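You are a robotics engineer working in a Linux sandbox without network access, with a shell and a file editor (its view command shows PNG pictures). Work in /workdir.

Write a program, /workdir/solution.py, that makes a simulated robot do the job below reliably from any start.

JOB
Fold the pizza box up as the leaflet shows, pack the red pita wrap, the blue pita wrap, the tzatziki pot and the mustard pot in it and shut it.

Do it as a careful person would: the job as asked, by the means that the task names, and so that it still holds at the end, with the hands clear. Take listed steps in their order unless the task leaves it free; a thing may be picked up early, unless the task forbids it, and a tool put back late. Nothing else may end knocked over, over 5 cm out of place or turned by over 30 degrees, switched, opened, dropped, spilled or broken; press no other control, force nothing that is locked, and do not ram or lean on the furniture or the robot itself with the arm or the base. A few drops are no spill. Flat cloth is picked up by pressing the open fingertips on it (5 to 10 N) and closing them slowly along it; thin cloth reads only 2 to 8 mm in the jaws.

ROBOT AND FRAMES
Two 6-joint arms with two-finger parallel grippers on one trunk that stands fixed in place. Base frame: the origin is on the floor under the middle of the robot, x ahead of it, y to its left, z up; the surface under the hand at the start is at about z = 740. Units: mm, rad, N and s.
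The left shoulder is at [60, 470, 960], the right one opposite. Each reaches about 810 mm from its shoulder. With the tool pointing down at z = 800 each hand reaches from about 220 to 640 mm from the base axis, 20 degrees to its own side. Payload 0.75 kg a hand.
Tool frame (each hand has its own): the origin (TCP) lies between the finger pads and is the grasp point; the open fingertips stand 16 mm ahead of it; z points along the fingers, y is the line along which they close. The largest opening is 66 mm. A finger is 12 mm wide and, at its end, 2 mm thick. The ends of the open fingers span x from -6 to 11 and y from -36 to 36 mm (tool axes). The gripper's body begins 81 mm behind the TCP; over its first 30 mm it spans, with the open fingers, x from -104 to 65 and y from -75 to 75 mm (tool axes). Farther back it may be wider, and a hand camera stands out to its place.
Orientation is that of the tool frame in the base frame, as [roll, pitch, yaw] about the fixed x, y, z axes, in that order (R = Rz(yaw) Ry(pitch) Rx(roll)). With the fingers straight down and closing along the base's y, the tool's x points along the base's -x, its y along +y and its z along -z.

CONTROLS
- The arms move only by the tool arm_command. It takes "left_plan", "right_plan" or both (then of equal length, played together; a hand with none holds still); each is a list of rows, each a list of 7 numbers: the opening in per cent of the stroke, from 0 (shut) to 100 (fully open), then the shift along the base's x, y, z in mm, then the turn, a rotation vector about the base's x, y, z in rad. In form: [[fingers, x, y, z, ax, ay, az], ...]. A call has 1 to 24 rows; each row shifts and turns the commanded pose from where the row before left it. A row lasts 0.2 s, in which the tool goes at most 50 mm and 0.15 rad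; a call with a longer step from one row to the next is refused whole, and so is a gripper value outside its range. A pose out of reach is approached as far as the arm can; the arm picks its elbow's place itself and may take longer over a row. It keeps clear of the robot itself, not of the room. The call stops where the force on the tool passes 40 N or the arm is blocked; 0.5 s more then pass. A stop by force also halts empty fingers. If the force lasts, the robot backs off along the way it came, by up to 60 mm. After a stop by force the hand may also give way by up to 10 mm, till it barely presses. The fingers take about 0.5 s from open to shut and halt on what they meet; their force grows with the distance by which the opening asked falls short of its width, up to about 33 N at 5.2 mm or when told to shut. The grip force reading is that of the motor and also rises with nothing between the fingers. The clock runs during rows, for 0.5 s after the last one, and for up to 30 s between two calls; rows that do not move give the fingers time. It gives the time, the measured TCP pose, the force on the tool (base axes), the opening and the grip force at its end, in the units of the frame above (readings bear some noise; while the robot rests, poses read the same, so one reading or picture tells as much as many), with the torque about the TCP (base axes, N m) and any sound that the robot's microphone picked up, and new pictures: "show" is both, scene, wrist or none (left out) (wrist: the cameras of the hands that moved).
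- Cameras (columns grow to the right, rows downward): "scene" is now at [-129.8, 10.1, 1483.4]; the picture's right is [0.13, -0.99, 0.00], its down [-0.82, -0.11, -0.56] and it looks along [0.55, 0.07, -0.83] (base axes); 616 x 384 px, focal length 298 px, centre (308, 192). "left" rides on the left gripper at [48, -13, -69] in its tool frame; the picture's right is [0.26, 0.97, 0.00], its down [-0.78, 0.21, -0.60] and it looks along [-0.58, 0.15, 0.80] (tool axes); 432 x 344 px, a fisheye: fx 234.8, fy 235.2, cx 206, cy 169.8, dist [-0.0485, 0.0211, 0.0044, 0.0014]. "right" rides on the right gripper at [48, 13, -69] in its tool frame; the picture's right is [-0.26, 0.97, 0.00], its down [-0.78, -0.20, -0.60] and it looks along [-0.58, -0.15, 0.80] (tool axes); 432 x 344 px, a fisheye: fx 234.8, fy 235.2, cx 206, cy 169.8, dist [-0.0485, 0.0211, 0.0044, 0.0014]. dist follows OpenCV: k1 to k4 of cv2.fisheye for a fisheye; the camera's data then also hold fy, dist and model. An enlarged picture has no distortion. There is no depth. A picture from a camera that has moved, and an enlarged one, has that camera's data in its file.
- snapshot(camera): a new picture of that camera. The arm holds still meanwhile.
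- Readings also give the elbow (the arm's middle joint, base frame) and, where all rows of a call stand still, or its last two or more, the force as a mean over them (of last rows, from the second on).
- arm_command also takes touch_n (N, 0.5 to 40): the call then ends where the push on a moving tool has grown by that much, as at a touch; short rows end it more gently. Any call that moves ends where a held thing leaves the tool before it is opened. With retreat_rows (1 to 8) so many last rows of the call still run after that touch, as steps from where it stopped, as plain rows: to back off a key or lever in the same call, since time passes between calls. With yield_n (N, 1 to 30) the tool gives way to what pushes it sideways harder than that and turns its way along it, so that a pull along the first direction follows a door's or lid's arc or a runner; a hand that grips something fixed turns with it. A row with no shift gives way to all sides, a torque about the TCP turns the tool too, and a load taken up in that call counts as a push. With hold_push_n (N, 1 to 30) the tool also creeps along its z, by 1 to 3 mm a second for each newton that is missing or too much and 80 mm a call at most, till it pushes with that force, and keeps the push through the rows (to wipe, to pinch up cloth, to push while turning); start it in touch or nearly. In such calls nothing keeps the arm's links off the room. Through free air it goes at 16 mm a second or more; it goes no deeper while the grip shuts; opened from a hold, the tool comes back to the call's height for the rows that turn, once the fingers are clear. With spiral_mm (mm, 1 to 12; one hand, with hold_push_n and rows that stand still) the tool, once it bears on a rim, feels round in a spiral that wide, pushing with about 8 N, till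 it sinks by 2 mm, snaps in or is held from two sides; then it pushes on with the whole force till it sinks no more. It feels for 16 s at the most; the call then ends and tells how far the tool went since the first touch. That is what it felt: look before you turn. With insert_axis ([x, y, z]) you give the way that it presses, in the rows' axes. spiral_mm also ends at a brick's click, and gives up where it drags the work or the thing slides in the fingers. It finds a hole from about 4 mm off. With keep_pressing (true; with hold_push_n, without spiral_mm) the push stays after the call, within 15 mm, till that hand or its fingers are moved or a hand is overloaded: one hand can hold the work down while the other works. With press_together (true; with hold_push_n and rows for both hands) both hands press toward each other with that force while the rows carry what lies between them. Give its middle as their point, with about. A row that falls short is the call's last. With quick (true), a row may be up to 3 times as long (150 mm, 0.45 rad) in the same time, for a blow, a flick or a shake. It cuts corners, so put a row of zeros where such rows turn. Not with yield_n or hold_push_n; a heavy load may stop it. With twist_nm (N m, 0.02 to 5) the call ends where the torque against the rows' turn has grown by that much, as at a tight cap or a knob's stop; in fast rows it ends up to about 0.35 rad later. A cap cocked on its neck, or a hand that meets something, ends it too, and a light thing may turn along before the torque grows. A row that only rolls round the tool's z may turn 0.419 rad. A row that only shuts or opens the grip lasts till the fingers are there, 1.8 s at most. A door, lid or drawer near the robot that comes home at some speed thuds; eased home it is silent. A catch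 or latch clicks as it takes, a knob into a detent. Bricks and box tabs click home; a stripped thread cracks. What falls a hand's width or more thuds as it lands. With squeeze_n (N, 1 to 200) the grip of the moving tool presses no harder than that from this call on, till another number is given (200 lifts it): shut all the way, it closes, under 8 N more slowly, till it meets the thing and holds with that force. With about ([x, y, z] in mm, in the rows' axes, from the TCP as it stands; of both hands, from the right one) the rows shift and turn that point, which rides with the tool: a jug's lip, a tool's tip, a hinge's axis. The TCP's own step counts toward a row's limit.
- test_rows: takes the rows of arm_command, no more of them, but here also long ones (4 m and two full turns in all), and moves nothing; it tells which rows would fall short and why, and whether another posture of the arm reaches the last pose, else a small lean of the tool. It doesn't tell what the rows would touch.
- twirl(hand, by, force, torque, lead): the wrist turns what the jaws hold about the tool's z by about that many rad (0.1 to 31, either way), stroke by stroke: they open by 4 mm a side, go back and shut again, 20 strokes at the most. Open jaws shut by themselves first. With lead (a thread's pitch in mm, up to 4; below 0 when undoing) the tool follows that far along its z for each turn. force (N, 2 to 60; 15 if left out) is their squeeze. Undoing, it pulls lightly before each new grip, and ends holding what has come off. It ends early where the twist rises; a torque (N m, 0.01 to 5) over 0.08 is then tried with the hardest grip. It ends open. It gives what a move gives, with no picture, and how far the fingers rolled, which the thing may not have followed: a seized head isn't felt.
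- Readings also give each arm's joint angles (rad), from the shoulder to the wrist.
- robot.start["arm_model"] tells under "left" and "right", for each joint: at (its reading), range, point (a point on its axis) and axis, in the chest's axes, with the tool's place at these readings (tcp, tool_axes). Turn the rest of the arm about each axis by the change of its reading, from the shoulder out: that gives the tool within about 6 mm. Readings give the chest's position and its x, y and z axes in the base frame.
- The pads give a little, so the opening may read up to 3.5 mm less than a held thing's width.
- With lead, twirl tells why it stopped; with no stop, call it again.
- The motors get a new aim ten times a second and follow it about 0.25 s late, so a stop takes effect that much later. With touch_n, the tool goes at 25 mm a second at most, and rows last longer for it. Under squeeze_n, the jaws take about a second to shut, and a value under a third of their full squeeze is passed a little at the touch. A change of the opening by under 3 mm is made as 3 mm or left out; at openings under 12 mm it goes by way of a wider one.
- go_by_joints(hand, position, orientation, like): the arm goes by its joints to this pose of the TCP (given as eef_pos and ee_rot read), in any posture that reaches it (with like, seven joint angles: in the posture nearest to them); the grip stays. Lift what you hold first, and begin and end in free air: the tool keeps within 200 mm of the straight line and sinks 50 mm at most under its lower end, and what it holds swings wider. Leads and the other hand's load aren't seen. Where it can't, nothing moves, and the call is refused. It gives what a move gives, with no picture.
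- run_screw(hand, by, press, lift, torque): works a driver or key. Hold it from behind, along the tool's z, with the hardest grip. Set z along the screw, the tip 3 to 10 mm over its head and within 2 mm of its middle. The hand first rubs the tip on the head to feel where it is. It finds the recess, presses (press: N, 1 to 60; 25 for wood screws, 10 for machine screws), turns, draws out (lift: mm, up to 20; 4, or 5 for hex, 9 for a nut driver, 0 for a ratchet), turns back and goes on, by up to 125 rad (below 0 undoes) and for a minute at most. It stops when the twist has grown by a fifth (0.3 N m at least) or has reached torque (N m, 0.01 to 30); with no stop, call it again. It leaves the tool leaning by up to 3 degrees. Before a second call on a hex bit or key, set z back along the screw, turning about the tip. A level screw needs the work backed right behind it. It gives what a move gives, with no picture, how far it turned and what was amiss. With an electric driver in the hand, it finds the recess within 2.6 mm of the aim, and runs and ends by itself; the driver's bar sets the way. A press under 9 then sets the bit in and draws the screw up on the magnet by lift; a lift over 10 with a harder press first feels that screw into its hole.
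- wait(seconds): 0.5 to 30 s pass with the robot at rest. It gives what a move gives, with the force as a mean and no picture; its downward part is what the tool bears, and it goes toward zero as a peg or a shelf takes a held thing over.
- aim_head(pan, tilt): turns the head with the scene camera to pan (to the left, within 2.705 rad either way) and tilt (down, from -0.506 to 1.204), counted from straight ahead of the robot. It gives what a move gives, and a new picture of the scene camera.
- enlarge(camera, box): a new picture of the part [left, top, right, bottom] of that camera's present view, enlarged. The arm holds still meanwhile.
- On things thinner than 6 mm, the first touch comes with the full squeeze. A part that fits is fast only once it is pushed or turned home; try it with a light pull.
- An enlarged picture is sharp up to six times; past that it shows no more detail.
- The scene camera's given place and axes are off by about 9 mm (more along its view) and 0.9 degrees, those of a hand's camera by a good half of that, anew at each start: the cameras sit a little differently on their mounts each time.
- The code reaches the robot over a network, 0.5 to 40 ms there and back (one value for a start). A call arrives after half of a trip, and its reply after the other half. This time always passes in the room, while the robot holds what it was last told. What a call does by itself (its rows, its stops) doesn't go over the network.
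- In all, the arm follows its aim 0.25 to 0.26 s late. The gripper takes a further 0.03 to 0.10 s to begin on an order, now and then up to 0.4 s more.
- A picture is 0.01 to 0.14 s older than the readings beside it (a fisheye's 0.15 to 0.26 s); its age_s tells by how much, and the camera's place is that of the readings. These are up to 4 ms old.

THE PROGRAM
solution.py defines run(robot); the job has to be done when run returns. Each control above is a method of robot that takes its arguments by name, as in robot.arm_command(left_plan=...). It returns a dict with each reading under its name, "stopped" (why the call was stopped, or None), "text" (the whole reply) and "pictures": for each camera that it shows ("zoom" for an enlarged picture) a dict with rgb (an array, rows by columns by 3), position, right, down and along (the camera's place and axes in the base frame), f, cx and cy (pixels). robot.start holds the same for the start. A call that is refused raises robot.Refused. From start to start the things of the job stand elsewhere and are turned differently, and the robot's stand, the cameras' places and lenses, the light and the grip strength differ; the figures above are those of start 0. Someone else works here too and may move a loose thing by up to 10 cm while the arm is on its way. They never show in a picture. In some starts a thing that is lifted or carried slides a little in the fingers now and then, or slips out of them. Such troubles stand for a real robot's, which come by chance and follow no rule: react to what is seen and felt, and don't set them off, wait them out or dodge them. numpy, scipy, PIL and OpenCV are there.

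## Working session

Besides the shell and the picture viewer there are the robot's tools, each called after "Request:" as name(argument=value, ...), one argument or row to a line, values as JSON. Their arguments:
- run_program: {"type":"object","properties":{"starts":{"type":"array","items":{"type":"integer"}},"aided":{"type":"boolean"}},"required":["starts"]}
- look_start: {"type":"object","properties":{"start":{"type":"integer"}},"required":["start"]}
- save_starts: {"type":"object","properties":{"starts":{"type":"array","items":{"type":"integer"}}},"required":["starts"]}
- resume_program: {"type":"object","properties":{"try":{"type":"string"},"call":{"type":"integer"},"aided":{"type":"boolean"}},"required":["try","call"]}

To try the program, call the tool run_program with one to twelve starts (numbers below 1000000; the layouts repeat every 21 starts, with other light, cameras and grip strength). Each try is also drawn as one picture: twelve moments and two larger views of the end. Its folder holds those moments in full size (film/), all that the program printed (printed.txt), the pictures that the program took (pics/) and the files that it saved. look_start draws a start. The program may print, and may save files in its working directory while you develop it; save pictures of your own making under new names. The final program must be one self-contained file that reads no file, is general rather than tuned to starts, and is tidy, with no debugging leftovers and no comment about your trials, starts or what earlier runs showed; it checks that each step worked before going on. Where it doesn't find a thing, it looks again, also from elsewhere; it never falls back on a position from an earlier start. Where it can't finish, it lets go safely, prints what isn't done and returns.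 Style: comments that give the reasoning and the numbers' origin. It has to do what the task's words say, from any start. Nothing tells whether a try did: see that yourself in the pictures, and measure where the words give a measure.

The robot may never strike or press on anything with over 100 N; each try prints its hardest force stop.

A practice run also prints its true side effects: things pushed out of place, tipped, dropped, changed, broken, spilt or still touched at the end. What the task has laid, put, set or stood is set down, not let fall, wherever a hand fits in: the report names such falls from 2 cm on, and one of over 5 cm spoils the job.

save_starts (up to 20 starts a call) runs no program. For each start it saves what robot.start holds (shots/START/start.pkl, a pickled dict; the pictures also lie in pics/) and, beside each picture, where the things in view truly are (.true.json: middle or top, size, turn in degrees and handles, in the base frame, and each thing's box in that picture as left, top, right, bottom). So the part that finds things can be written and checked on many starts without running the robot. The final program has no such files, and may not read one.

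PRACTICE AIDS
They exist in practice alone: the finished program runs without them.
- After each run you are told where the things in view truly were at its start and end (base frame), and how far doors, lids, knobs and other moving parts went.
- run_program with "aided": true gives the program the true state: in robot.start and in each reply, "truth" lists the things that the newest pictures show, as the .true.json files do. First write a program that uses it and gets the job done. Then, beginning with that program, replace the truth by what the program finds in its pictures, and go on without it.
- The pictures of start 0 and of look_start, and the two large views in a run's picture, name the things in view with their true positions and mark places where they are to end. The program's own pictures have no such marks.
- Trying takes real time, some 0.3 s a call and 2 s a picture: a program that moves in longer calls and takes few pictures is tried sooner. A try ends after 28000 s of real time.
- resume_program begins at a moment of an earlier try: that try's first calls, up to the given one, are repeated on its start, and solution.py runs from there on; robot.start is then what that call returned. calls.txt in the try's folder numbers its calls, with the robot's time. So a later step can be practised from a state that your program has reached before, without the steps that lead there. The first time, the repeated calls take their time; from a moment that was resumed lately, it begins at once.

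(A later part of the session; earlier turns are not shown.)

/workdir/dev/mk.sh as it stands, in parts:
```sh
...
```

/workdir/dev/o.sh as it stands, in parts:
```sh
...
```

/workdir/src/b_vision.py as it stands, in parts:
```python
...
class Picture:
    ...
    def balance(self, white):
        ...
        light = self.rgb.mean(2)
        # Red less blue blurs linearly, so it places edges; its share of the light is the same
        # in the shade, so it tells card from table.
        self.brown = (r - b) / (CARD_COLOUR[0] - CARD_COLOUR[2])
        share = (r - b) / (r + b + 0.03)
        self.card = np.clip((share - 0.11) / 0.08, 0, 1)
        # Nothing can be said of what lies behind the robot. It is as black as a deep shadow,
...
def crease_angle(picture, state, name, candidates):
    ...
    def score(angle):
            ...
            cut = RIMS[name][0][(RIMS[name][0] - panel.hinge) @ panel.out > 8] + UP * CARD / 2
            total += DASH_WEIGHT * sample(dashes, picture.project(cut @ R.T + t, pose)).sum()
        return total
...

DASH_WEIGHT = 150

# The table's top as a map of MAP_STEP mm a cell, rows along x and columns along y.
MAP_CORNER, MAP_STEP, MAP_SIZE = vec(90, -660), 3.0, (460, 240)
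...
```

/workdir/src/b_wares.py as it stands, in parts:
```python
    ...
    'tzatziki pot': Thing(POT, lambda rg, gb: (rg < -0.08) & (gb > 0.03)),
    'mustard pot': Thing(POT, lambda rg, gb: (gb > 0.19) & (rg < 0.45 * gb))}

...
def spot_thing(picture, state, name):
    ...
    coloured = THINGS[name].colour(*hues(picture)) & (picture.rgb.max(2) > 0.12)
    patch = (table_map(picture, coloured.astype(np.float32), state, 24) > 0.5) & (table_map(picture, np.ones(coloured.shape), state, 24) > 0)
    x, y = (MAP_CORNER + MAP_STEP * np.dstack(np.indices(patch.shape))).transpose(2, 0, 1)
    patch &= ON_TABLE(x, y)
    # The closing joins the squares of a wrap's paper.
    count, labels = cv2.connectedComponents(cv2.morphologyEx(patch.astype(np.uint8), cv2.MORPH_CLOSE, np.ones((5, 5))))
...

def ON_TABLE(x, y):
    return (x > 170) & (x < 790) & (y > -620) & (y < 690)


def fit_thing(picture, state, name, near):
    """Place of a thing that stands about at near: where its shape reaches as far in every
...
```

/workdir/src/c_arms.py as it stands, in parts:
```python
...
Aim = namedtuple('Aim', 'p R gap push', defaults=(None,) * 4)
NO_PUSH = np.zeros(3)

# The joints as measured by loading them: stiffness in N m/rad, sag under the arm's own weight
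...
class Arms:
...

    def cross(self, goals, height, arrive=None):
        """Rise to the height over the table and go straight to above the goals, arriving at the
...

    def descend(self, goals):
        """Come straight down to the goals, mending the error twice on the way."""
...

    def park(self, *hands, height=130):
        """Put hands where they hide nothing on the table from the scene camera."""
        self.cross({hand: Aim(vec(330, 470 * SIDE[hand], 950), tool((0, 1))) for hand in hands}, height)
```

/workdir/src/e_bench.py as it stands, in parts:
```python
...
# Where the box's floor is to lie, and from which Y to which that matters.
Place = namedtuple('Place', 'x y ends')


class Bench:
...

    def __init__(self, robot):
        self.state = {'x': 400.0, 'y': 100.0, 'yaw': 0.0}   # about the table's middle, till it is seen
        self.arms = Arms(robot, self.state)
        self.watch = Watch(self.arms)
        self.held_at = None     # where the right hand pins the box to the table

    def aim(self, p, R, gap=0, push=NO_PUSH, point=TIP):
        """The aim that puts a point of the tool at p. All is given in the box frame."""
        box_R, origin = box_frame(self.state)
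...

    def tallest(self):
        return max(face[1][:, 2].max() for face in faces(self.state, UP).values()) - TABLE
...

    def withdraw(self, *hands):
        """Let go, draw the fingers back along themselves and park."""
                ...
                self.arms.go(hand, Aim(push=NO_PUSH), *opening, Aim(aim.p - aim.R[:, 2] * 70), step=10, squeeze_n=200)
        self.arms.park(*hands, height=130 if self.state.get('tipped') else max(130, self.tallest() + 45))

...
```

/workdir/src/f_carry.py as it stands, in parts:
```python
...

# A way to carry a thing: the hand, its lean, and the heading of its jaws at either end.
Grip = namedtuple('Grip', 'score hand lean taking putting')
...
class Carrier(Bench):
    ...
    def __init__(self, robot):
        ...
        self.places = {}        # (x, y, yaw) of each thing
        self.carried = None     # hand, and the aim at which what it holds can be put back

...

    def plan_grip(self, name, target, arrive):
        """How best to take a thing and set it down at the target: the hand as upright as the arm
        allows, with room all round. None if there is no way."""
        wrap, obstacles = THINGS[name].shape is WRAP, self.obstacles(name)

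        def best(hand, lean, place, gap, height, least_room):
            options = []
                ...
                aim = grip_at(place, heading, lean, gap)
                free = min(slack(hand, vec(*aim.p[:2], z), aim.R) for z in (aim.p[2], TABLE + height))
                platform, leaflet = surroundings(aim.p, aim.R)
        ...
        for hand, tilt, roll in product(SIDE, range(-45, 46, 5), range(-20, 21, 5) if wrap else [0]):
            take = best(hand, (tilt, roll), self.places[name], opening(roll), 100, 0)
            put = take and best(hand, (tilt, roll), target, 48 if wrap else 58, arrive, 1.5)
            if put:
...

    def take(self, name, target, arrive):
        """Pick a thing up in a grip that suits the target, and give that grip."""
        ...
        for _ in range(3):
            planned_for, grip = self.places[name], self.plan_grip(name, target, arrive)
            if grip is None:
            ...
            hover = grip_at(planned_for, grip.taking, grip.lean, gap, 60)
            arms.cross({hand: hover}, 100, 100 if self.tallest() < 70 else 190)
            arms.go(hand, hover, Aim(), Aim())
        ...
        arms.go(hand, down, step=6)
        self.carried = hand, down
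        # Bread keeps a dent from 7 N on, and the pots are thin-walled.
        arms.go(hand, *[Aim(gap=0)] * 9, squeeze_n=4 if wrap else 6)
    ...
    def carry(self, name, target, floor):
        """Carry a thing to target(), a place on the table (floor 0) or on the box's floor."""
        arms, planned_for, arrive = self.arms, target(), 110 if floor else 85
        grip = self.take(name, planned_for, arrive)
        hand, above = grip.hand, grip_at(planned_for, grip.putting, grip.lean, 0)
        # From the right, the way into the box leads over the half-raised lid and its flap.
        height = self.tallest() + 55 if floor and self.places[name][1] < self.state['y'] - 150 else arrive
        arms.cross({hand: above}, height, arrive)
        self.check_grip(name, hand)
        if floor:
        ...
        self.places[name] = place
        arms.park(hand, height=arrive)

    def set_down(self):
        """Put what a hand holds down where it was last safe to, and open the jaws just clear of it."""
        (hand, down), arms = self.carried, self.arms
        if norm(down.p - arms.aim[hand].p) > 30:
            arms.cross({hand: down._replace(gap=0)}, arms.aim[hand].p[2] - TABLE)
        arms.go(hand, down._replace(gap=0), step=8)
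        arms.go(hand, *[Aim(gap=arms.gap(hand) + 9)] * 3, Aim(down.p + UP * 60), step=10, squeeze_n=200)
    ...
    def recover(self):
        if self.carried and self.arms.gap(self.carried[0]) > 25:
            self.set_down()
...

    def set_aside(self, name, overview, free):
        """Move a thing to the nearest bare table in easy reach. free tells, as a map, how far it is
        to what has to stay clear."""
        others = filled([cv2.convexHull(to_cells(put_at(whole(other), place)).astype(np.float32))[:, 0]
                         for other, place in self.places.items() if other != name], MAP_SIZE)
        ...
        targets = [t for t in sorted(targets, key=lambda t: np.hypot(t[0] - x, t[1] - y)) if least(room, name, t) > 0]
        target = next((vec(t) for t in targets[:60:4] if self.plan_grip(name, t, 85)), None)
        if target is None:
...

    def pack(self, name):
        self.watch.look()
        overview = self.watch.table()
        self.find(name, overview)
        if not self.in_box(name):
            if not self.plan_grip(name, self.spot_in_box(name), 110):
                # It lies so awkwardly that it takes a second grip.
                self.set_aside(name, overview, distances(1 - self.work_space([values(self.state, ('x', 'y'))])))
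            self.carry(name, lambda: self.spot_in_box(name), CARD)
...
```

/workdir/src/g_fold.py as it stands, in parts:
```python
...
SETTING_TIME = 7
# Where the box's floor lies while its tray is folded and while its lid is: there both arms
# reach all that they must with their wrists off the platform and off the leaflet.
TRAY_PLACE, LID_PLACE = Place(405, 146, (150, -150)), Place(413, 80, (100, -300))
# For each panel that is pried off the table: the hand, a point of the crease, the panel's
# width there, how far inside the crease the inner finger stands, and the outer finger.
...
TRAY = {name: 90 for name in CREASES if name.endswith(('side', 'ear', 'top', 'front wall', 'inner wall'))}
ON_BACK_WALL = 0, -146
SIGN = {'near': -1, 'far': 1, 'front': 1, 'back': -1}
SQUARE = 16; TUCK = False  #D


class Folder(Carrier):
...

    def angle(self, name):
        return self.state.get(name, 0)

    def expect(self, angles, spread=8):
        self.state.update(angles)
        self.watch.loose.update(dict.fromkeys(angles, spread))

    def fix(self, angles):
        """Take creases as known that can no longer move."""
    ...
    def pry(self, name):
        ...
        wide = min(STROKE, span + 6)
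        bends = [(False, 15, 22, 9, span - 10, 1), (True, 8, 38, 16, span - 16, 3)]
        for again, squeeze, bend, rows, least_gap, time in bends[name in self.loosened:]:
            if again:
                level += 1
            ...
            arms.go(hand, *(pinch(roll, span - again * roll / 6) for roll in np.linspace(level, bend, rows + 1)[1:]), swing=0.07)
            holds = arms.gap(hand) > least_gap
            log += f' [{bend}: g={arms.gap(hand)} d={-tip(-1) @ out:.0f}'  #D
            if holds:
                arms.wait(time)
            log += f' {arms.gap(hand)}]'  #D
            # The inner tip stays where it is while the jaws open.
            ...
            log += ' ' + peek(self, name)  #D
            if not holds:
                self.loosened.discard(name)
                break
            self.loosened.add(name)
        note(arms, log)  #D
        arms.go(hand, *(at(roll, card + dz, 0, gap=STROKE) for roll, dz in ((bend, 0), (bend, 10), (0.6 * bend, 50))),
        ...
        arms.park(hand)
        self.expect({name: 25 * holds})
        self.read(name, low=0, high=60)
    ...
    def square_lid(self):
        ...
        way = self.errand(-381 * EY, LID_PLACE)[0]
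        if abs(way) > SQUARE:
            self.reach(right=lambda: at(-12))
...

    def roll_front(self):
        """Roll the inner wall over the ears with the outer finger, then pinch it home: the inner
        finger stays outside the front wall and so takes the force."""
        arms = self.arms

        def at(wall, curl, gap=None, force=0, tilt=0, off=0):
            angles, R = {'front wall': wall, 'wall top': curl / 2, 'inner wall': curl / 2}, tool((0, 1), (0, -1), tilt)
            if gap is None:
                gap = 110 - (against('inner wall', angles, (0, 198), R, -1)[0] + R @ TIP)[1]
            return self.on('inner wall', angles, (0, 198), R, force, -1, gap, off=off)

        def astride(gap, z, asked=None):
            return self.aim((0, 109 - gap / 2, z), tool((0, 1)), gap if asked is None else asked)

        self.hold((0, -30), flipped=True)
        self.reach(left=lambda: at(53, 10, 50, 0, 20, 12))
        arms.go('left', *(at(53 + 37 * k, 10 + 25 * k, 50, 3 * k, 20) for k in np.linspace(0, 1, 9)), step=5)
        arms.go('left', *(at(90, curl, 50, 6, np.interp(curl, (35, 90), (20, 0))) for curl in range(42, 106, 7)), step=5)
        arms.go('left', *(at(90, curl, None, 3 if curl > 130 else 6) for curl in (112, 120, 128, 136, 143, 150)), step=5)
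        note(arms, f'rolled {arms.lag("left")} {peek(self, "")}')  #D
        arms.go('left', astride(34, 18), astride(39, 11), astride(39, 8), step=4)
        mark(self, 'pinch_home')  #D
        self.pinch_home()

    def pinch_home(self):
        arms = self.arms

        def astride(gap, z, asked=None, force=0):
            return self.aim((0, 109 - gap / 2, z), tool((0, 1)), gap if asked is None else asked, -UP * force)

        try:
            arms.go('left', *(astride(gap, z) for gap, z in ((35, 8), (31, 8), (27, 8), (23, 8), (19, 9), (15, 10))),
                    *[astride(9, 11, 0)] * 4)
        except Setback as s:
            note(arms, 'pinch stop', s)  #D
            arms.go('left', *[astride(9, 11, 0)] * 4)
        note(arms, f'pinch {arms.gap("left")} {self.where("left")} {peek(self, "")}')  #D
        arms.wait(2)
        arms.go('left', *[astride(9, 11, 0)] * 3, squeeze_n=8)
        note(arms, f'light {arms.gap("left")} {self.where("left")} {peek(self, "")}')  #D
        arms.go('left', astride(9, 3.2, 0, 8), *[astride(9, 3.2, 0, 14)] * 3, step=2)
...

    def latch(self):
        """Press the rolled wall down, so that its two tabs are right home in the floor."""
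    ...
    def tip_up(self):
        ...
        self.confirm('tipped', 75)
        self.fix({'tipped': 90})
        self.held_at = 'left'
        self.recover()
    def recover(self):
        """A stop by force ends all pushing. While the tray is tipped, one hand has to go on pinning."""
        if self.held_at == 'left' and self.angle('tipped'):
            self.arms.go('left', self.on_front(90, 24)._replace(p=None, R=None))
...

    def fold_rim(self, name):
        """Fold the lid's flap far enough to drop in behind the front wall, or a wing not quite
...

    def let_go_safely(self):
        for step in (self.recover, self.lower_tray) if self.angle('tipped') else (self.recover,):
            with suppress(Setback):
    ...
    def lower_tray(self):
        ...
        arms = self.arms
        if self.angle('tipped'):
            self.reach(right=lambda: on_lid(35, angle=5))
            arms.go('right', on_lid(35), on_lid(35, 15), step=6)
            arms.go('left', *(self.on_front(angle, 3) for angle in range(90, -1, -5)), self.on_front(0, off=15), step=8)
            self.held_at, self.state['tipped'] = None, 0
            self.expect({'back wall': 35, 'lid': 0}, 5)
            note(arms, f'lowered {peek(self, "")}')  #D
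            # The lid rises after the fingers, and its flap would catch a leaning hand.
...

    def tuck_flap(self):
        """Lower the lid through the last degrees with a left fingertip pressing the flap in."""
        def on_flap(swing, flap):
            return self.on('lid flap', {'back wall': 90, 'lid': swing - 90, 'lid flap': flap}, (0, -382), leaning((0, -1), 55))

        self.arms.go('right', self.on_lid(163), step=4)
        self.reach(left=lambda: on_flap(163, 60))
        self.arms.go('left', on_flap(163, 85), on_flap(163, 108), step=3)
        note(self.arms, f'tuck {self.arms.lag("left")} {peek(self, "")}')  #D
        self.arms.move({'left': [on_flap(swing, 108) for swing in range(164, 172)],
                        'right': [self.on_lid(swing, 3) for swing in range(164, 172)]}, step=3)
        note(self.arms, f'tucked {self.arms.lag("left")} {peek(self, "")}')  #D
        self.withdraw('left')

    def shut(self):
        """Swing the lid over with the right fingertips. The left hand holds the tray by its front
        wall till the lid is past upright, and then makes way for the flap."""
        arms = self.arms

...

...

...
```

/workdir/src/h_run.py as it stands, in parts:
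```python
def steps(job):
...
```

```bash
cd /workdir && cp -r src /tmp/src_068 && cat > /tmp/ed.py <<'E'
import re
def sub(f, *pairs):
    p='/workdir/src/'+f; s=open(p).read()
    for a,b in zip(pairs[::2],pairs[1::2]):
        assert s.count(a)==1, (f, s.count(a), a[:70])
        s=s.replace(a,b)
    open(p,'w').write(s)
def between(f,a,b,new):
    p='/workdir/src/'+f; s=open(p).read(); i=s.index(a); j=s.index(b,i) if b else len(s)
    open(p,'w').write(s[:i]+new+s[j:])
E
cp /tmp/ed.py dev/ed.py; cat > /tmp/e1.py <<'E'
exec(open('/workdir/dev/ed.py').read())
sub('b_vision.py',
'''        # Red less blue blurs linearly, so it places edges; its share of the light is the same
        # in the shade, so it tells card from table.
''','''        # Red less blue blurs linearly, so it places edges. Its share of the light tells card from
        # table; in the shade both are browner, from the light that the card throws back.
''',
"self.card = np.clip((share - 0.11) / 0.08, 0, 1)","self.card = np.clip(0.5 + (share - np.interp(light, (0.15, 0.4), (0.225, 0.145))) / 0.07, 0, 1)",
"total += DASH_WEIGHT * sample(","total += 150 * sample(",
'''DASH_WEIGHT = 150

''','')
sub('b_wares.py',"(gb > 0.19) & (rg < 0.45 * gb)","(gb - rg > 0.085) & (rg > -0.02) & (rg < 0.5 * gb)",
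'''    patch = (table_map(picture, coloured.astype(np.float32), state, 24) > 0.5) & (table_map(picture, np.ones(coloured.shape), state, 24) > 0)
    x, y = (MAP_CORNER + MAP_STEP * np.dstack(np.indices(patch.shape))).transpose(2, 0, 1)
    patch &= ON_TABLE(x, y)
''','''    patch = table_map(picture, coloured.astype(np.float32), state, 24) > 0.5
    x, y = (MAP_CORNER + MAP_STEP * np.dstack(np.indices(patch.shape))).transpose(2, 0, 1)
    patch &= (x > 170) & (x < 790) & (y > -620) & (y < 690)     # as far as the hands reach
''',
'''def ON_TABLE(x, y):
    return (x > 170) & (x < 790) & (y > -620) & (y < 690)


''','')
between('c_arms.py','    def cross(','    def descend(','''    def cross(self, goals, height, obstacles=NOTHING):
        """Rise to the height over the table and go straight to above the goals. The hand turns as
        its joints allow, not the shortest way. It keeps 50 mm above the obstacles' points within
        130 mm, which is room for a leaning hand with a wrap in it."""
        def raised(p):
            near = obstacles[norm(obstacles[:, :2] - p[:2], axis=1) < 130]
            return vec(*p[:2], max(p[2], TABLE + height, *near[:, 2] + 50))

        paths = {}
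        for hand, goal in goals.items():
            now = self.aim[hand]
            a, b = raised(now.p), raised(goal.p)
            # An arm that is stretched draws in as it rises.
            inward = unit((SHOULDER[hand] - a) * (1, 1, 0))
            a = next((a + inward * d for d in range(0, 101, 10) if slack(hand, a + inward * d, now.R) > -0.03), a)
            qa, qb = inverse(hand, a, now.R), inverse(hand, b, goal.R)
            if qa is None or qb is None:
                raise Setback(f'the {hand} hand cannot pass that high')
            count = 1 + int(max(np.abs(qb - qa).max() / 0.12, norm(b - a) / 35))
            paths[hand] = [Aim(a, push=NO_PUSH)] + [Aim(raised(a + k * (b - a)), forward(hand, qa + k * (qb - qa))[1], goal.gap)
                                                    for k in np.arange(1, count + 1) / count]
        self.move(paths, step=42, swing=0.14)

''')
sub('c_arms.py',"NO_PUSH = np.zeros(3)\n","NO_PUSH, NOTHING = np.zeros(3), np.zeros((0, 3))\n",
"def park(self, *hands, height=130):","def park(self, *hands, height=130, obstacles=NOTHING):",
"for hand in hands}, height)","for hand in hands}, height, obstacles)")
sub('e_bench.py',"height=130 if self.state.get('tipped') else","height=130 if self.tipped() else",
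'''    def tallest(self):''','''    def angle(self, name):
        return self.state.get(name, 0)

    def tipped(self):
        """Whether the tray stands on its back wall."""
        return self.angle('tipped') > 45

    def tallest(self):''',
'''    def withdraw(self, *hands):''','''    def on_wall(self, gap, rise=0):
        """The left fingers either side of the folded tray's front wall."""
        return self.aim((0, 103.2, 38 + rise), tool((0, 1)), gap, point=np.zeros(3))

    def grip_wall(self):
        self.reach(left=lambda: self.on_wall(30, 36))
        self.arms.go('left', self.on_wall(30), step=6)
        self.arms.go('left', *[self.on_wall(0)] * 6, squeeze_n=25)
        self.held_at = 'left'
        note(self.arms, f'wall grip {self.arms.gap("left")}')  #D
        # The doubled wall reads 8 or 9 mm.
        if not 5 < self.arms.gap('left') < 14:
            raise Setback('the front wall is not in the hand')
        self.watch.look()

    def release_wall(self):
        arms = self.arms
        arms.go('left', *[Aim(gap=30, push=NO_PUSH)] * 3, Aim(arms.aim['left'].p + 46 * UP), step=10, squeeze_n=200)
        self.held_at = None
        arms.park('left')

    def shift_tray(self, place):
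        """Slide the folded box to a place by its front wall."""
        self.grip_wall()
        self.state.update(x=place.x, y=place.y, yaw=0.0)
        self.arms.go('left', self.on_wall(0), Aim(), step=5, swing=0.02)
        self.release_wall()
        self.watch.look()

    def withdraw(self, *hands):''')
sub('f_carry.py',
"    def plan_grip(self, name, target, arrive):\n        \"\"\"How best to take a thing and set it down at the target: the hand as upright as the arm\n",
"    def plan_grip(self, name, start, target):\n        \"\"\"How best to take a thing at one place and set it down at another: the hand as upright as the arm\n",
"def best(hand, lean, place, gap, height, least_room):","def best(hand, lean, place, gap, least_room):",
"for z in (aim.p[2], TABLE + height))","for z in (aim.p[2], TABLE + 105))",
"self.places[name], opening(roll), 100, 0)","start, opening(roll), 0)",
"48 if wrap else 58, arrive, 1.5)","48 if wrap else 58, 1.5)",
"def take(self, name, target, arrive):","def take(self, name, target):",
"self.plan_grip(name, target, arrive)","self.plan_grip(name, self.places[name], target)",
"arms.cross({hand: hover}, 100, 100 if self.tallest() < 70 else 190)","arms.cross({hand: hover}, 100, self.obstacles(name))",
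'''arms, planned_for, arrive = self.arms, target(), 110 if floor else 85
        grip = self.take(name, planned_for, arrive)
        hand, above = grip.hand, grip_at(planned_for, grip.putting, grip.lean, 0)
        # From the right, the way into the box leads over the half-raised lid and its flap.
        height = self.tallest() + 55 if floor and self.places[name][1] < self.state['y'] - 150 else arrive
        arms.cross({hand: above}, height, arrive)
''','''arms, planned_for = self.arms, target()
        grip = self.take(name, planned_for)
        hand = grip.hand
        arms.cross({hand: grip_at(planned_for, grip.putting, grip.lean, 0)}, CARRYING_HEIGHT, self.obstacles(name))
''',
"        arms.park(hand, height=arrive)\n","        arms.park(hand, height=85, obstacles=self.obstacles(None))\n",
'''    def set_down(self):
        """Put what a hand holds down where it was last safe to, and open the jaws just clear of it."""
        (hand, down), arms = self.carried, self.arms
        if norm(down.p - arms.aim[hand].p) > 30:
            arms.cross({hand: down._replace(gap=0)}, arms.aim[hand].p[2] - TABLE)
''','''    def set_down(self):
        """Put what a hand holds down where it was last safe to, and open the jaws just clear of it."""
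        (name, hand, down), arms = self.carried, self.arms
        if norm((down.p - arms.aim[hand].p)[:2]) > 20:
            arms.cross({hand: down._replace(gap=0)}, CARRYING_HEIGHT, self.obstacles(name))
''',
"        self.carried = hand, down\n        # Bread","        self.carried = name, hand, down\n        # Bread",
"        self.carried = hand, down\n        self.set_down()","        self.carried = name, hand, down\n        self.set_down()",
"self.arms.gap(self.carried[0]) > 25","self.arms.gap(self.carried[1]) > 25",
"# hand, and the aim at which what it holds can be put back","# the thing, the hand, and the aim at which it can be put down",
"# A way to carry a thing:","CARRYING_HEIGHT = 62     # of the TCP: low, so that a thing that slips out falls little\n\n# A way to carry a thing:",
'''    def set_aside(self, name, overview, free):
        """Move a thing to the nearest bare table in easy reach. free tells, as a map, how far it is
        to what has to stay clear."""
''','''    def set_aside(self, name, overview, free, onward=None):
        """Move a thing to the nearest bare table in easy reach, from where it can go to the place
        onward. free tells, as a map, how far it is to what has to stay clear."""
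''',
"if self.plan_grip(name, t, 85)), None)","if self.plan_grip(name, self.places[name], t)\n                       and (onward is None or self.plan_grip(name, t, onward))), None)",
'''    def pack(self, name):
        self.watch.look()
''','''    def settle_tray(self):
        """22 mm off its place, the box is at the end of the right arm's reach."""
        self.watch.look()
        if self.off_place(LID_PLACE) > 22:
            self.shift_tray(LID_PLACE)

    def pack(self, name):
        self.settle_tray()
''',
"if not self.plan_grip(name, self.spot_in_box(name), 110):","spot = self.spot_in_box(name)\n            if not self.plan_grip(name, self.places[name], spot):",
"self.work_space([values(self.state, ('x', 'y'))])))","self.work_space([LID_PLACE])), spot)")
place='''# Where the box's floor lies while its tray is folded and while its lid is: there both arms
# reach all that they must with their wrists off the platform and off the leaflet.
TRAY_PLACE, LID_PLACE = Place(405, 146, (150, -150)), Place(413, 80, (100, -300))
'''
sub('e_bench.py',"Place = namedtuple('Place', 'x y ends')\n","Place = namedtuple('Place', 'x y ends')\n"+place)
sub('g_fold.py',place,'',
"SQUARE = 16; TUCK = False  #D\n","",
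"abs(way) > SQUARE","abs(way) > 16",
'''    def __init__(self, robot):
        super().__init__(robot)
        self.loosened = set()   # panels that have had their first bend

    def angle(self, name):
        return self.state.get(name, 0)

''','',
'''        bends = [(False, 15, 22, 9, span - 10, 1), (True, 8, 38, 16, span - 16, 3)]
        for again, squeeze, bend, rows, least_gap, time in bends[name in self.loosened:]:
''','''        bends = [(False, 15, 22, 9, 1), (True, 8, 38, 16, 3)]
        for again, squeeze, bend, rows, time in bends[int(self.angle(name) > 7):]:
''',
"            holds = arms.gap(hand) > least_gap\n","",
"            if holds:\n                arms.wait(time)\n","            arms.wait(time)\n",
'''            if not holds:
                self.loosened.discard(name)
                break
            self.loosened.add(name)
''','',
"self.expect({name: 25 * holds})","self.expect({name: 25})",
"        self.fix({'tipped': 90})\n","",
"if self.held_at == 'left' and self.angle('tipped'):","if self.held_at == 'left' and self.tipped():",
"if self.angle('tipped') else (self.recover,)","if self.tipped() else (self.recover,)",
"        if self.angle('tipped'):\n            self.reach(right=lambda: on_lid","        if self.tipped():\n            self.reach(right=lambda: on_lid",
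'''            self.held_at, self.state['tipped'] = None, 0
            self.expect({'back wall': 35, 'lid': 0}, 5)
''','''            self.held_at = None
            self.fix({'tipped': 0})
            self.expect({'back wall': 25, 'lid': -2}, 3)
''')
between('g_fold.py','    def roll_front(','    def latch(','''    def roll_front(self):
        """Roll the inner wall over the ears with the leading finger, then pinch it home against the
        other finger, which stays outside the front wall."""
        arms = self.arms

        def at(wall, curl, gap=50, moment=0, off=0):
            # Two creases share the curl, and whichever gives first takes most of it. Only a push
            # close to them loads the wall top's enough more to make sure that it is that one.
            spot, top = np.interp(curl, (ROLL[0], ROLL[0] + 25), (ROLL[1], 198)), np.interp(curl, (13, 100, 150), (0, 70, 85))
            angles, R = {'front wall': wall, 'wall top': top, 'inner wall': curl - top}, tool((0, 1), (0, -1), np.interp(curl, (35, 90), (20, 0)))
            if gap is None:
                gap = 110 - (against('inner wall', angles, (0, spot), R, -1)[0] + R @ TIP)[1]
            return self.on('inner wall', angles, (0, spot), R, 1000 * moment / (spot - 155.7), -1, gap, off=off)

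        def astride(gap, z, asked=None, force=0):
            return self.aim((0, 109 - gap / 2, z), tool((0, 1)), gap if asked is None else asked, -UP * force)

        self.hold((0, -30), flipped=True)
        self.reach(left=lambda: at(53, 10, off=12))
        arms.go('left', *(at(53 + 37 * k, 10 + 20 * k, moment=0.12 * k) for k in np.linspace(0, 1, 9)), step=5)
        arms.go('left', *(at(90, curl, moment=0.27) for curl in range(35, 86, 5)), step=3)
        note(arms, f'creased {arms.lag("left")} {vec(arms.reply["left_wrist_force"])} {peek(self, "")}')  #D
        arms.go('left', *(at(90, curl, moment=0.25) for curl in range(90, 111, 4)), step=5)
        arms.go('left', *(at(90, curl, None, 0.13 if curl > 130 else 0.25) for curl in (114, 120, 128, 136, 143, 150)), step=5)
        note(arms, f'rolled {arms.lag("left")} {peek(self, "")}')  #D
        arms.go('left', astride(34, 18), astride(39, 11), astride(39, 8), step=4)
        arms.go('left', *(astride(gap, z) for gap, z in ((35, 8), (31, 8), (27, 8), (23, 8), (19, 9), (15, 10))),
                *[astride(9, 11, 0)] * 4)
        arms.wait(2)
        # Sliding down in a light grip, the pads draw the tabs into their slots.
        arms.go('left', *[astride(9, 11, 0)] * 3, squeeze_n=8)
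        arms.go('left', astride(9, 3.2, 0, 8), *[astride(9, 3.2, 0, 14)] * 3, step=2)
        note(arms, f'rubbed {arms.gap("left")} {self.where("left")} {peek(self, "")}')  #D
        home = arms.gap('left') < 14
        arms.go('left', *[astride(9, 8, 46)] * 4, squeeze_n=200)
        arms.lift('left', 70)
        if not home:
            raise Setback('the inner wall does not go home')
        self.withdraw(*SIDE)
        self.fix(TRAY)
        self.watch.look()

''')
sub('g_fold.py',"ON_BACK_WALL = 0, -146\n","ON_BACK_WALL = 0, -146\nROLL = 85, 174; FLAP = 122  #D\n")
between('g_fold.py','    def fold_rim(','    def let_go_safely(','''    def fold_wing(self, side):
        """Fold a wing past upright, so that it passes inside the side wall."""
        name, sign = side + ' wing', SIGN[side]
        self.raise_edge(name)
        self.square_lid()
        self.stroke('right', name, (sign * 138.2, -240), tool((1, 0), (0, 1), 25), sign, 10, 30, 168, 8, 18, 1)
        self.expect({name: 100})
        self.read(name, low=0)
        # Against the lid, the camera sees little of the near wing but whether it sticks out.
        self.confirm(name, 86 if side == 'far' else 60)
        self.fix({name: np.clip(self.angle(name), 92, 104)})

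    def fold_flap(self):
        """Fold the flap short of upright: pressing against the front wall, it keeps the lid shut."""
        self.raise_edge('lid flap')
        self.stroke('right', 'lid flap', (0, -400.5), tool((0, 1)), -1, 10, 30, FLAP, 6, 10, 1.5)
        self.expect({'lid flap': 72})
        self.read('lid flap', low=0)
        self.confirm('lid flap', 58)
        self.fix({'lid flap': self.angle('lid flap')})

''')
between('g_fold.py','    def tuck_flap(',None,'''    def tuck_flap(self):
        """Lower the lid through the last degrees with a left fingertip pressing the flap in."""
        def on_flap(swing, flap, force=0):
            angles = {'back wall': 90, 'lid': swing - 90, 'lid flap': flap}
            return self.on('lid flap', angles, (0, -382), leaning((0, -1), 55), force)

        rest = self.angle('lid flap')
        self.reach(left=lambda: on_flap(163, rest - 18))
        self.arms.go('left', on_flap(163, rest), on_flap(163, 90, 2), on_flap(163, 108, 3), step=3)
        note(self.arms, f'tuck {self.arms.lag("left")} {peek(self, "")}')  #D
        self.arms.move({'left': [on_flap(swing, 108, 3) for swing in range(164, 172)],
                        'right': [self.on_lid(swing, 3) for swing in range(164, 172)]}, step=3)
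        note(self.arms, f'tucked {self.arms.lag("left")} {self.arms.lag("right")} {peek(self, "")}')  #D
        self.withdraw('left')

    def shut(self):
        """Swing the lid over with the right fingertips. The left hand holds the tray by its front
        wall till the lid is past upright, and then tucks the flap in."""
        arms = self.arms

        def behind_lid():
            aim = self.on_lid(start, off=15)
            return aim._replace(p=aim.p - box_frame(self.state)[0] @ EY * 40 * (start < 90))

        self.read('back wall', 'lid', low=-3, high=94)
        start = self.angle('back wall') + self.angle('lid')
        if start < 110:
            self.settle_tray()
            self.grip_wall()
        self.reach(self.tallest() + 45, right=behind_lid)
        arms.go('right', self.on_lid(start, off=15), step=8)
        if start < 110:
            self.swing_lid(start, 120, 1, 10)
            self.release_wall()
        self.held_at = 'right'
        self.expect({'back wall': 80, 'lid': 60})
        if start < 170:
            self.swing_lid(min(max(start, 120), 163), 163)
            mark(self, 'tuck_flap')  #D
            self.tuck_flap()
        self.swing_lid(171, 174)
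        # A flap that lands on the front wall holds the lid 20 mm higher.
        if arms.lag('right')[2] < -10:
            raise Setback('the flap does not go in')
        self.swing_lid(174, 180, step=4)
        arms.go('right', *[self.on_lid(180, 6)] * 3, *[self.on_lid(180, 12)] * 3)
        note(arms, f'lid pressed {self.where("right")} {peek(self, "")}')  #D
        arms.wait(SETTING_TIME)
        arms.go('right', self.on_lid(180), self.on_lid(170), self.on_lid(160), step=3)
        self.held_at = None
        arms.park('right', height=210)
        self.expect({'back wall': 90, 'lid': 90}, 2)
        arms.wait(10)
        self.read('lid', low=30, high=96)
        angles(arms, 'END')  #D
        self.confirm('lid', 84)
''')
sub('g_fold.py',"            mark(self, 'tuck_flap')  #D\n","")
sub('h_run.py',"sides, wings = ('near', 'far'), ('far wing', 'near wing')","sides = 'near', 'far'",
"for name in ('lid flap', *wings)),","for name in ('lid flap', 'far wing', 'near wing')),",
"*((f'fold the {name}', job.fold_rim, name) for name in (*wings, 'lid flap')),","*((f'fold the {side} wing', job.fold_wing, side) for side in ('far', 'near')),\n            ('fold the lid flap', job.fold_flap),")
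E
python3 /tmp/e1.py && bash dev/mk.sh && cat dev/mockall.sh && sed -n 1,60p dev/mock.py | cut -c1-200; grep -n "== roll\|== fold the far wing" runs/068_start{7,10,15,2,16}/out.txt
```

```text
cd /workdir; (python3 dev/mock2.py "range(0,11)" > /tmp/m1 2>&1 & python3 dev/mock2.py "range(11,21)" > /tmp/m2 2>&1; wait); cat /tmp/m1 /tmp/m2 | uniq | sed -e 's/ pita wrap//g; s/ pot//g; s/\(\.[0-9]\)[0-9]\{4,\}/\1/; s/ hands 50//; s/ clear True//; s/ things 50//' | tr -s ' ' | tr '\n' ';' | sed 's/;\([0-9]\)/\n\1/g' | cut -c1-330
"""dry run of solution.py on a perfect fake robot: reach and hand-to-hand clearance"""
import sys; sys.path.insert(0,'/workdir/dev')
from coll import *
import types
src=open('/workdir/solution.py').read(); ns={'__name__':'core'}; exec(src,ns)
class G(ns['Rig']):
    def __init__(s):
        s.r={'time_s':0}; s.log=[]; s.truth={}; s.play={h:np.zeros(6) for h in SIDE}; s.ff={h:np.zeros(3) for h in SIDE}; s.cg={h:0 for h in SIDE}; s.off={h:np.zeros(6) for h in SIDE}
        s.des={h:(A(330,470*SIDE[h],950),frame([0,0,-1],x=[-1,0,0])) for h in SIDE}; s.C=dict(s.des); s.worst=(99,)
    def pose(s,h): return s.des[h]
    def force(s,h): return s.ff[h]
    def call(s,*a,**k): return {'stopped':None,'text':''}
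    def zoom(s,*a): pass
    def angles(s,tag=''):
        print('   ',tag[:40],'clear',*s.worst); s.worst=(99,)
    def move(s,step=25,turn=.1,**kw):
        paths={h:(kw[h] if isinstance(kw[h],list) else [kw[h]]) for h in SIDE if h in kw}
        for i in range(max(map(len,paths.values()))):
            s.rows({h:[p[min(i,len(p)-1)]] for h,p in paths.items()},step,turn)
            s.worst=min(s.worst,clear(*[(*s.des[h],s.cg[h]*.66) for h in SIDE]))
        for h in paths: s.r[h+'_finger_gap']=s.cg[h]*.66; s.r[h+'_grip_force']=20
        return {'stopped':None,'text':''}
g=G(); j=ns['Job'](g)
def look(): j.c=A(405,138,740); j.Rb=np.eye(3)
j.look=j.look2=look; j.pry=lambda *a,**k:True
ns['job'](g,j); g.angles('end')
runs/068_start7/out.txt:230:#792 1222s == roll the front wall over
runs/068_start10/out.txt:169:#593 934s == roll the front wall over
runs/068_start15/out.txt:126:#460 764s == roll the front wall over
runs/068_start2/out.txt:171:#617 981s == roll the front wall over
runs/068_start16/out.txt:187:#685 1082s == roll the front wall over
runs/068_start16/out.txt:237:#857 1364s == fold the far wing
```

```bash
cd /workdir && cat dev/mock2.py | cut -c1-220; bash dev/mk.sh "RESUME=('068_start10',593); UNTIL='latch the tabs'"
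```

```text
"""dry run of solution.py on a perfect fake robot"""
import sys,pickle,types,time,os
os.chdir('/tmp'); src=open('/workdir/solution.py').read(); exec(src)
LAY=pickle.load(open('/workdir/dev/lay.pkl','rb'))
def record(*a): pass
V=len(sys.argv)>2
def note(arms,*a,quiet=False):
    if a[0] in ('==',): G['step']=a[1]
    if a[0]=='SETBACK' or (V and a[0]=='aside') or (a[0]==' wrist' and (V or abs(a[3][0])>25 or a[3][1] or a[4]<150)): print('  ',*a[:5])
peek=wrist_check=truth_of=angles=lambda *a:''
dump=mark=lambda *a:None
G={}
class R_:
    Refused=KeyError
    start=pickle.load(open('/workdir/shots/0/start.pkl','rb'))
def call(self,control,**k):
    G['calls']+=1; G['t']+=.5+.2*max([len(v) for n,v in k.items() if n.endswith('plan')]+[0])+k.get('seconds',0); self.clicks=2*(G['step']=='latch the tabs'); return {'stopped':None,'text':''}
Arms.call=call
_pose=Arms.pose; Arms.pose=lambda s,h:_pose(s,h) if s.aim[h].p is None else s.aim[h][:2]
Arms.gap=lambda s,h:(45 if G.get('job') and G['job'].carried else max(s.aim[h].gap,55*(sys._getframe(1).f_code.co_name=='pry'))) if h in s.aim else 66
_rows=Arms.rows_to
def rows_to(s,h,goal,n):
    r=_rows(s,h,goal,n); o='left' if h=='right' else 'right'; a=s.aim[o]
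    pts=vec([HAND_CORNERS[i]*(1-k)+HAND_CORNERS[j]*k for i in range(21) for j in range(i+1) for k in (0,.5)])@a.R.T+a.p
    J=G['job']; things=[put_at(whole(n),p) for n,p in J.places.items() if not (G['step'].endswith(n) or G['step']=='make room')]
    w=G['worst'].setdefault(G['step'],[9,99,True,99]); w[0]=min(w[0],slack(h,goal.p,goal.R)); w[1]=min(w[1],hand_clearance(goal,pts)); w[2]&=bool(min(surroundings(goal.p,goal.R))>0)
    if things: w[3]=min(w[3],hand_clearance(goal,np.vstack(things)))
    return r
Arms.rows_to=rows_to
def look(s,creases=(),**k):
    if sys._getframe(1).f_code.co_name=='drag':
        f=sys._getframe(1).f_locals; P=f['place']
        if 'share' in f and f['longest']>=5: k=.2*f['share']/(1-.8*f['share']); s.state.update(zip(('x','y','yaw'),(1-k)*values(s.state,('x','y','yaw'))+k*vec(P.x,P.y,0)))
    for n in creases: s.state[n]=max(s.state.get(n,0),35 if sys._getframe(2).f_code.co_name=='pry' else 0)
Watch.look=look; Watch.aim_head=lambda *a:None; Watch.table=Watch.from_hand=lambda *a:None
def survey(s): b=G['L']['pizza box']; s.state.update(x=b['centre'][0],y=b['centre'][1],yaw=b['yaw']%360-180)
Watch.survey=survey
def find(s,n,o): t=G['L'][n]; s.places.setdefault(n,vec(*t['centre'][:2],t['yaw']+90))
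Carrier.find=find; fit_thing=lambda p,s,n,near:(near,1)
def table_top(*a): return filled([to_cells(vec((235,-515),(800,-515),(800,650),(235,650)))],MAP_SIZE)
_init=Folder.__init__
def init(s,r): G['job']=None; _init(s,r); G['job']=s
Folder.__init__=init
for k in eval(sys.argv[1]):
    G.update(L=LAY[k],calls=0,t=0,worst={},step='start'); t0=time.time(); print(k); run(R_())
    for n,w in G['worst'].items():
        if V or w[0]<.02 or w[1]<8 or not w[2] or w[3]<2: print(f'     {n}: slack {w[0]:.2f} hands {w[1]:.0f} clear {w[2]} things {w[3]:.0f}')
    if V: print('   calls',G['calls'],'t',round(G['t']),'cpu',round(time.time()-t0))
```

Request:
resume_program(
  try="068_start10",
  call=593,
  aided=true,
)

```text
start 10: the program ran to its end; ended at 991 s after 30 calls; force stops 0; side effects: none; picture: runs/069_start10/film.png
truly, at the start (base frame, mm): pizza box middle [408.0, 85.0, 741.0], turned -170.0 degrees; red pita wrap middle [602.0, 453.0, 757.0], turned 82.0 degrees; pizza box inside top [408.0, 83.0, 743.0], turned -170.0 degrees; blue pita wrap middle [431.0, -432.0, 757.0], turned -120.0 degrees; tzatziki pot middle [712.0, 215.0, 756.0], turned 75.0 degrees; mustard pot middle [306.0, -360.0, 756.0], turned -164.0 degrees; pizza box front wall middle [385.0, 214.0, 741.0], turned to -0.0 degrees (shut 90.0, open 0.0); pizza box wall top middle [380.0, 242.0, 741.0], turned to 0.0 degrees (shut 90.0, open 0.0); pizza box inner wall middle [376.0, 269.0, 741.0], turned to 0.0 degrees (shut 90.0, open 0.0); pizza box right lid wing middle [338.0, -192.0, 741.0], turned to 0.0 degrees (shut 90.0, open 0.0); pizza box right back ear middle [306.0, -66.0, 741.0], turned to 0.0 degrees (shut 90.0, open 0.0); pizza box right front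 ear middle [261.0, 194.0, 741.0], turned to -0.0 degrees (shut 90.0, open 0.0); pizza box right side middle [283.0, 63.0, 741.0], turned to 0.0 degrees (shut 90.0, open 0.0); pizza box left front ear middle [509.0, 237.0, 741.0], turned to -0.0 degrees (shut 90.0, open 0.0); pizza box lid middle [452.0, -169.0, 741.0], turned to 0.0 degrees (shut 90.0, open 0.0); pizza box back wall middle [430.0, -44.0, 741.0], turned to -0.0 degrees (shut 90.0, open 0.0)
truly, at the end (base frame, mm): pizza box middle [405.0, 148.0, 742.0], turned -180.0 degrees; red pita wrap middle [602.0, 453.0, 757.0], turned 82.0 degrees; pizza box inside top [405.0, 147.0, 743.0], turned -180.0 degrees; blue pita wrap middle [431.0, -432.0, 757.0], turned -120.0 degrees; tzatziki pot middle [712.0, 215.0, 756.0], turned 75.0 degrees; mustard pot middle [292.0, -393.0, 756.0], turned -25.0 degrees; pizza box wall top middle [405.0, 252.0, 791.0], turned to 89.4 degrees (shut 90.0, open 0.0); pizza box right front ear middle [332.0, 252.0, 766.0], turned to 89.6 degrees (shut 90.0, open 0.0); pizza box front wall middle [405.0, 255.0, 766.0], turned to 89.4 degrees (shut 90.0, open 0.0); pizza box inner wall middle [405.0, 248.0, 767.0], turned to 89.8 degrees (shut 90.0, open 0.0); pizza box left front ear middle [477.0, 252.0, 766.0], turned to 89.6 degrees (shut 90.0, open 0.0); pizza box lid flap middle [405.0, -230.0, 742.0], turned to 0.2 degrees (shut 90.0, open 0.0); pizza box right side middle [303.0, 148.0, 766.0], turned to 89.4 degrees (shut 90.0, open 0.0); pizza box left side middle [507.0, 148.0, 766.0], turned to 89.4 degrees (shut 90.0, open 0.0); pizza box right lid wing middle [288.0, -112.0, 742.0], turned to 0.1 degrees (shut 90.0, open 0.0); pizza box lid middle [405.0,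 -109.0, 741.0], turned to 0.1 degrees (shut 90.0, open 0.0)
truly, parts that move: pizza box front wall turns from 90 (shut) to 0 (open) degrees: -0 at the start, -0.2 to 90.5 on the way, 89.4 at the end; pizza box wall top turns from 90 (shut) to 0 (open) degrees: 0 at the start, -1.2 to 89.4 on the way, 89.4 at the end; pizza box inner wall turns from 90 (shut) to 0 (open) degrees: 0 at the start, -0.3 to 110 on the way, 89.8 at the end; pizza box right lid wing turns from 90 (shut) to 0 (open) degrees: 0 at the start, 0 to 0.2 on the way, 0.1 at the end; pizza box right back ear turns from 90 (shut) to 0 (open) degrees: 0 at the start, -77.7 to 145.9 on the way, 85.7 at the end; pizza box right front ear turns from 90 (shut) to 0 (open) degrees: -0 at the start, -77.7 to 129.3 on the way, 89.6 at the end; pizza box right side turns from 90 (shut) to 0 (open) degrees: 0 at the start, 0 to 160.6 on the way, 89.4 at the end; pizza box left front ear turns from 90 (shut) to 0 (open) degrees: -0 at the start, -78.9 to 139.2 on the way, 89.6 at the end
```

```bash
cd /workdir && bash dev/o.sh 69 10 "creased|rolled|rubbed|press|HEARD|STOP|SETB" | sed -E 's/ (N|F)(F|B)ear=[0-9]+//g'; bash dev/mk.sh "RESUME=('068_start16',857)"
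```

```text
#599 creased [2.5 -2.1 4.6] [-0.6 0.6 11.6] Iwall=55 Wtop=51 Nside=84 Fside=87 Fwall=90
#602 rolled [0.3 -0.7 -1.7] Iwall=58 Wtop=89 Nside=89 Fside=89 Fwall=88
#608 rubbed 8.8 [-1.8 104.9 4.9] Iwall=106 Wtop=74 Nside=89 Fside=89 Fwall=90
#620 HEARD click, click
#621 press [-0.4 103.2 51.6] Iwall=90 Wtop=89 Nside=89 Fside=89 Fwall=89
```

Request:
resume_program(
  try="068_start16",
  call=857,
  aided=true,
)

```text
start 16: the program crashed; ended at 1724 s after 191 calls; force stops 0; side effects: none; picture: runs/070_start16/film.png
truly, at the start (base frame, mm): pizza box middle [381.0, 103.0, 741.0], turned -164.0 degrees; red pita wrap middle [288.0, 561.0, 757.0], turned -142.0 degrees; pizza box inside top [381.0, 101.0, 743.0], turned -164.0 degrees; blue pita wrap middle [472.0, -403.0, 757.0], turned 158.0 degrees; tzatziki pot middle [270.0, 373.0, 756.0], turned -76.0 degrees; mustard pot middle [293.0, -365.0, 756.0], turned -3.0 degrees; pizza box right back ear middle [296.0, -58.0, 741.0], turned to 0.0 degrees (shut 90.0, open 0.0); pizza box right lid wing middle [342.0, -180.0, 741.0], turned to 0.0 degrees (shut 90.0, open 0.0); pizza box left front ear middle [465.0, 265.0, 741.0], turned to -0.0 degrees (shut 90.0, open 0.0); pizza box back wall middle [418.0, -23.0, 741.0], turned to -0.0 degrees (shut 90.0, open 0.0); pizza box lid middle [453.0, -144.0, 741.0], turned to 0.0 degrees (shut 90.0, open 0.0); pizza box inner wall middle [329.0, 282.0, 741.0], turned to 0.0 degrees (shut 90.0, open 0.0); pizza box wall top middle [337.0, 256.0, 741.0], turned to 0.0 degrees (shut 90.0, open 0.0); pizza box front wall middle [344.0, 229.0, 741.0], turned to -0.0 degrees (shut 90.0, open 0.0); pizza box right side middle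 [260.0, 68.0, 741.0], turned to 0.0 degrees (shut 90.0, open 0.0); pizza box left side middle [502.0, 138.0, 741.0], turned to 0.0 degrees (shut 90.0, open 0.0)
truly, at the end (base frame, mm): pizza box middle [413.0, 72.0, 741.0], turned -179.0 degrees; red pita wrap middle [467.0, 74.0, 760.0], turned 1.0 degrees; pizza box inside top [413.0, 70.0, 743.0], turned -179.0 degrees; blue pita wrap middle [361.0, 66.0, 760.0], turned 1.0 degrees; tzatziki pot middle [412.0, 109.0, 759.0], turned 17.0 degrees; mustard pot middle [414.0, 27.0, 759.0], turned -128.0 degrees; pizza box wall top middle [411.0, 176.0, 791.0], turned to 82.0 degrees (shut 90.0, open 0.0); pizza box front wall middle [411.0, 179.0, 766.0], turned to 89.5 degrees (shut 90.0, open 0.0); pizza box inner wall middle [411.0, 172.0, 767.0], turned to 97.1 degrees (shut 90.0, open 0.0); pizza box right side middle [311.0, 71.0, 766.0], turned to 89.1 degrees (shut 90.0, open 0.0)
truly, parts that move: pizza box right back ear turns from 90 (shut) to 0 (open) degrees: 0 at the start, -70 to 146.5 on the way, 90 at the end; pizza box right lid wing turns from 90 (shut) to 0 (open) degrees: 0 at the start, 0 to 172 on the way, 101.9 at the end; pizza box left front ear turns from 90 (shut) to 0 (open) degrees: -0 at the start, -78.9 to 137.5 on the way, 89.6 at the end; pizza box back wall turns from 90 (shut) to 0 (open) degrees: -0 at the start, -0.5 to 91.5 on the way, 90.5 at the end; pizza box lid turns from 90 (shut) to 0 (open) degrees: 0 at the start, -2 to 89.8 on the way, 76 at the end; pizza box inner wall turns from 90 (shut) to 0 (open) degrees: 0 at the start, -0.1 to 110.1 on the way, 97.1 at the end; pizza box wall top turns from 90 (shut) to 0 (open) degrees: 0 at the start, -0.6 to 84.9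 on the way, 82 at the end; pizza box front wall turns from 90 (shut) to 0 (open) degrees: -0 at the start, -0.2 to 90.6 on the way, 89.5 at the end
Traceback (most recent call last):
  File "solution.py", line 1819, in run
    job.insist(*todo[0])
    ~~~~~~~~~~^^^^^^^^^^
  File "solution.py", line 1050, in insist
    return step(*arguments)
  File "solution.py", line 1787, in shut
    self.read('lid', low=30, high=96)
    ~~~~~~~~~^^^^^^^^^^^^^^^^^^^^^^^^
  File "solution.py", line 1326, in read
    self.watch.look({name: np.arange(low, high, 3.0) for name in names})
    ~~~~~~~~~~~~~~~^^^^^^^^^^^^^^^^^^^^^^^^^^^^^^^^^^^^^^^^^^^^^^^^^^^^^
  File "solution.py", line 794, in look
    self.state.update(search_box(self.table(), self.state, [self.state['yaw'] + yaw for yaw in yaws]))
                      ~~~~~~~~~~^^^^^^^^^^^^^^^^^^^^^^^^^^^^^^^^^^^^^^^^^^^^^^^^^^^^^^^^^^^^^^^^^^^^^
  File "solution.py", line 427, in search_box
    _, score, _, cell = cv2.minMaxLoc(cv2.matchTemplate(evidence, template.astype(np.float32), cv2.TM_CCORR))
                                      ~~~~~~~~~~~~~~~~~^^^^^^^^^^^^^^^^^^^^^^^^^^^^^^^^^^^^^^^^^^^^^^^^^^^^^
cv2.error: OpenCV(4.12.0) /io/opencv/modules/imgproc/src/templmatch.cpp:1168: error: (-215:Assertion failed) (depth == CV_8U || depth == CV_32F) && type == _templ.type() && _img.dims() <= 2 in function 'matchTemplate'
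```

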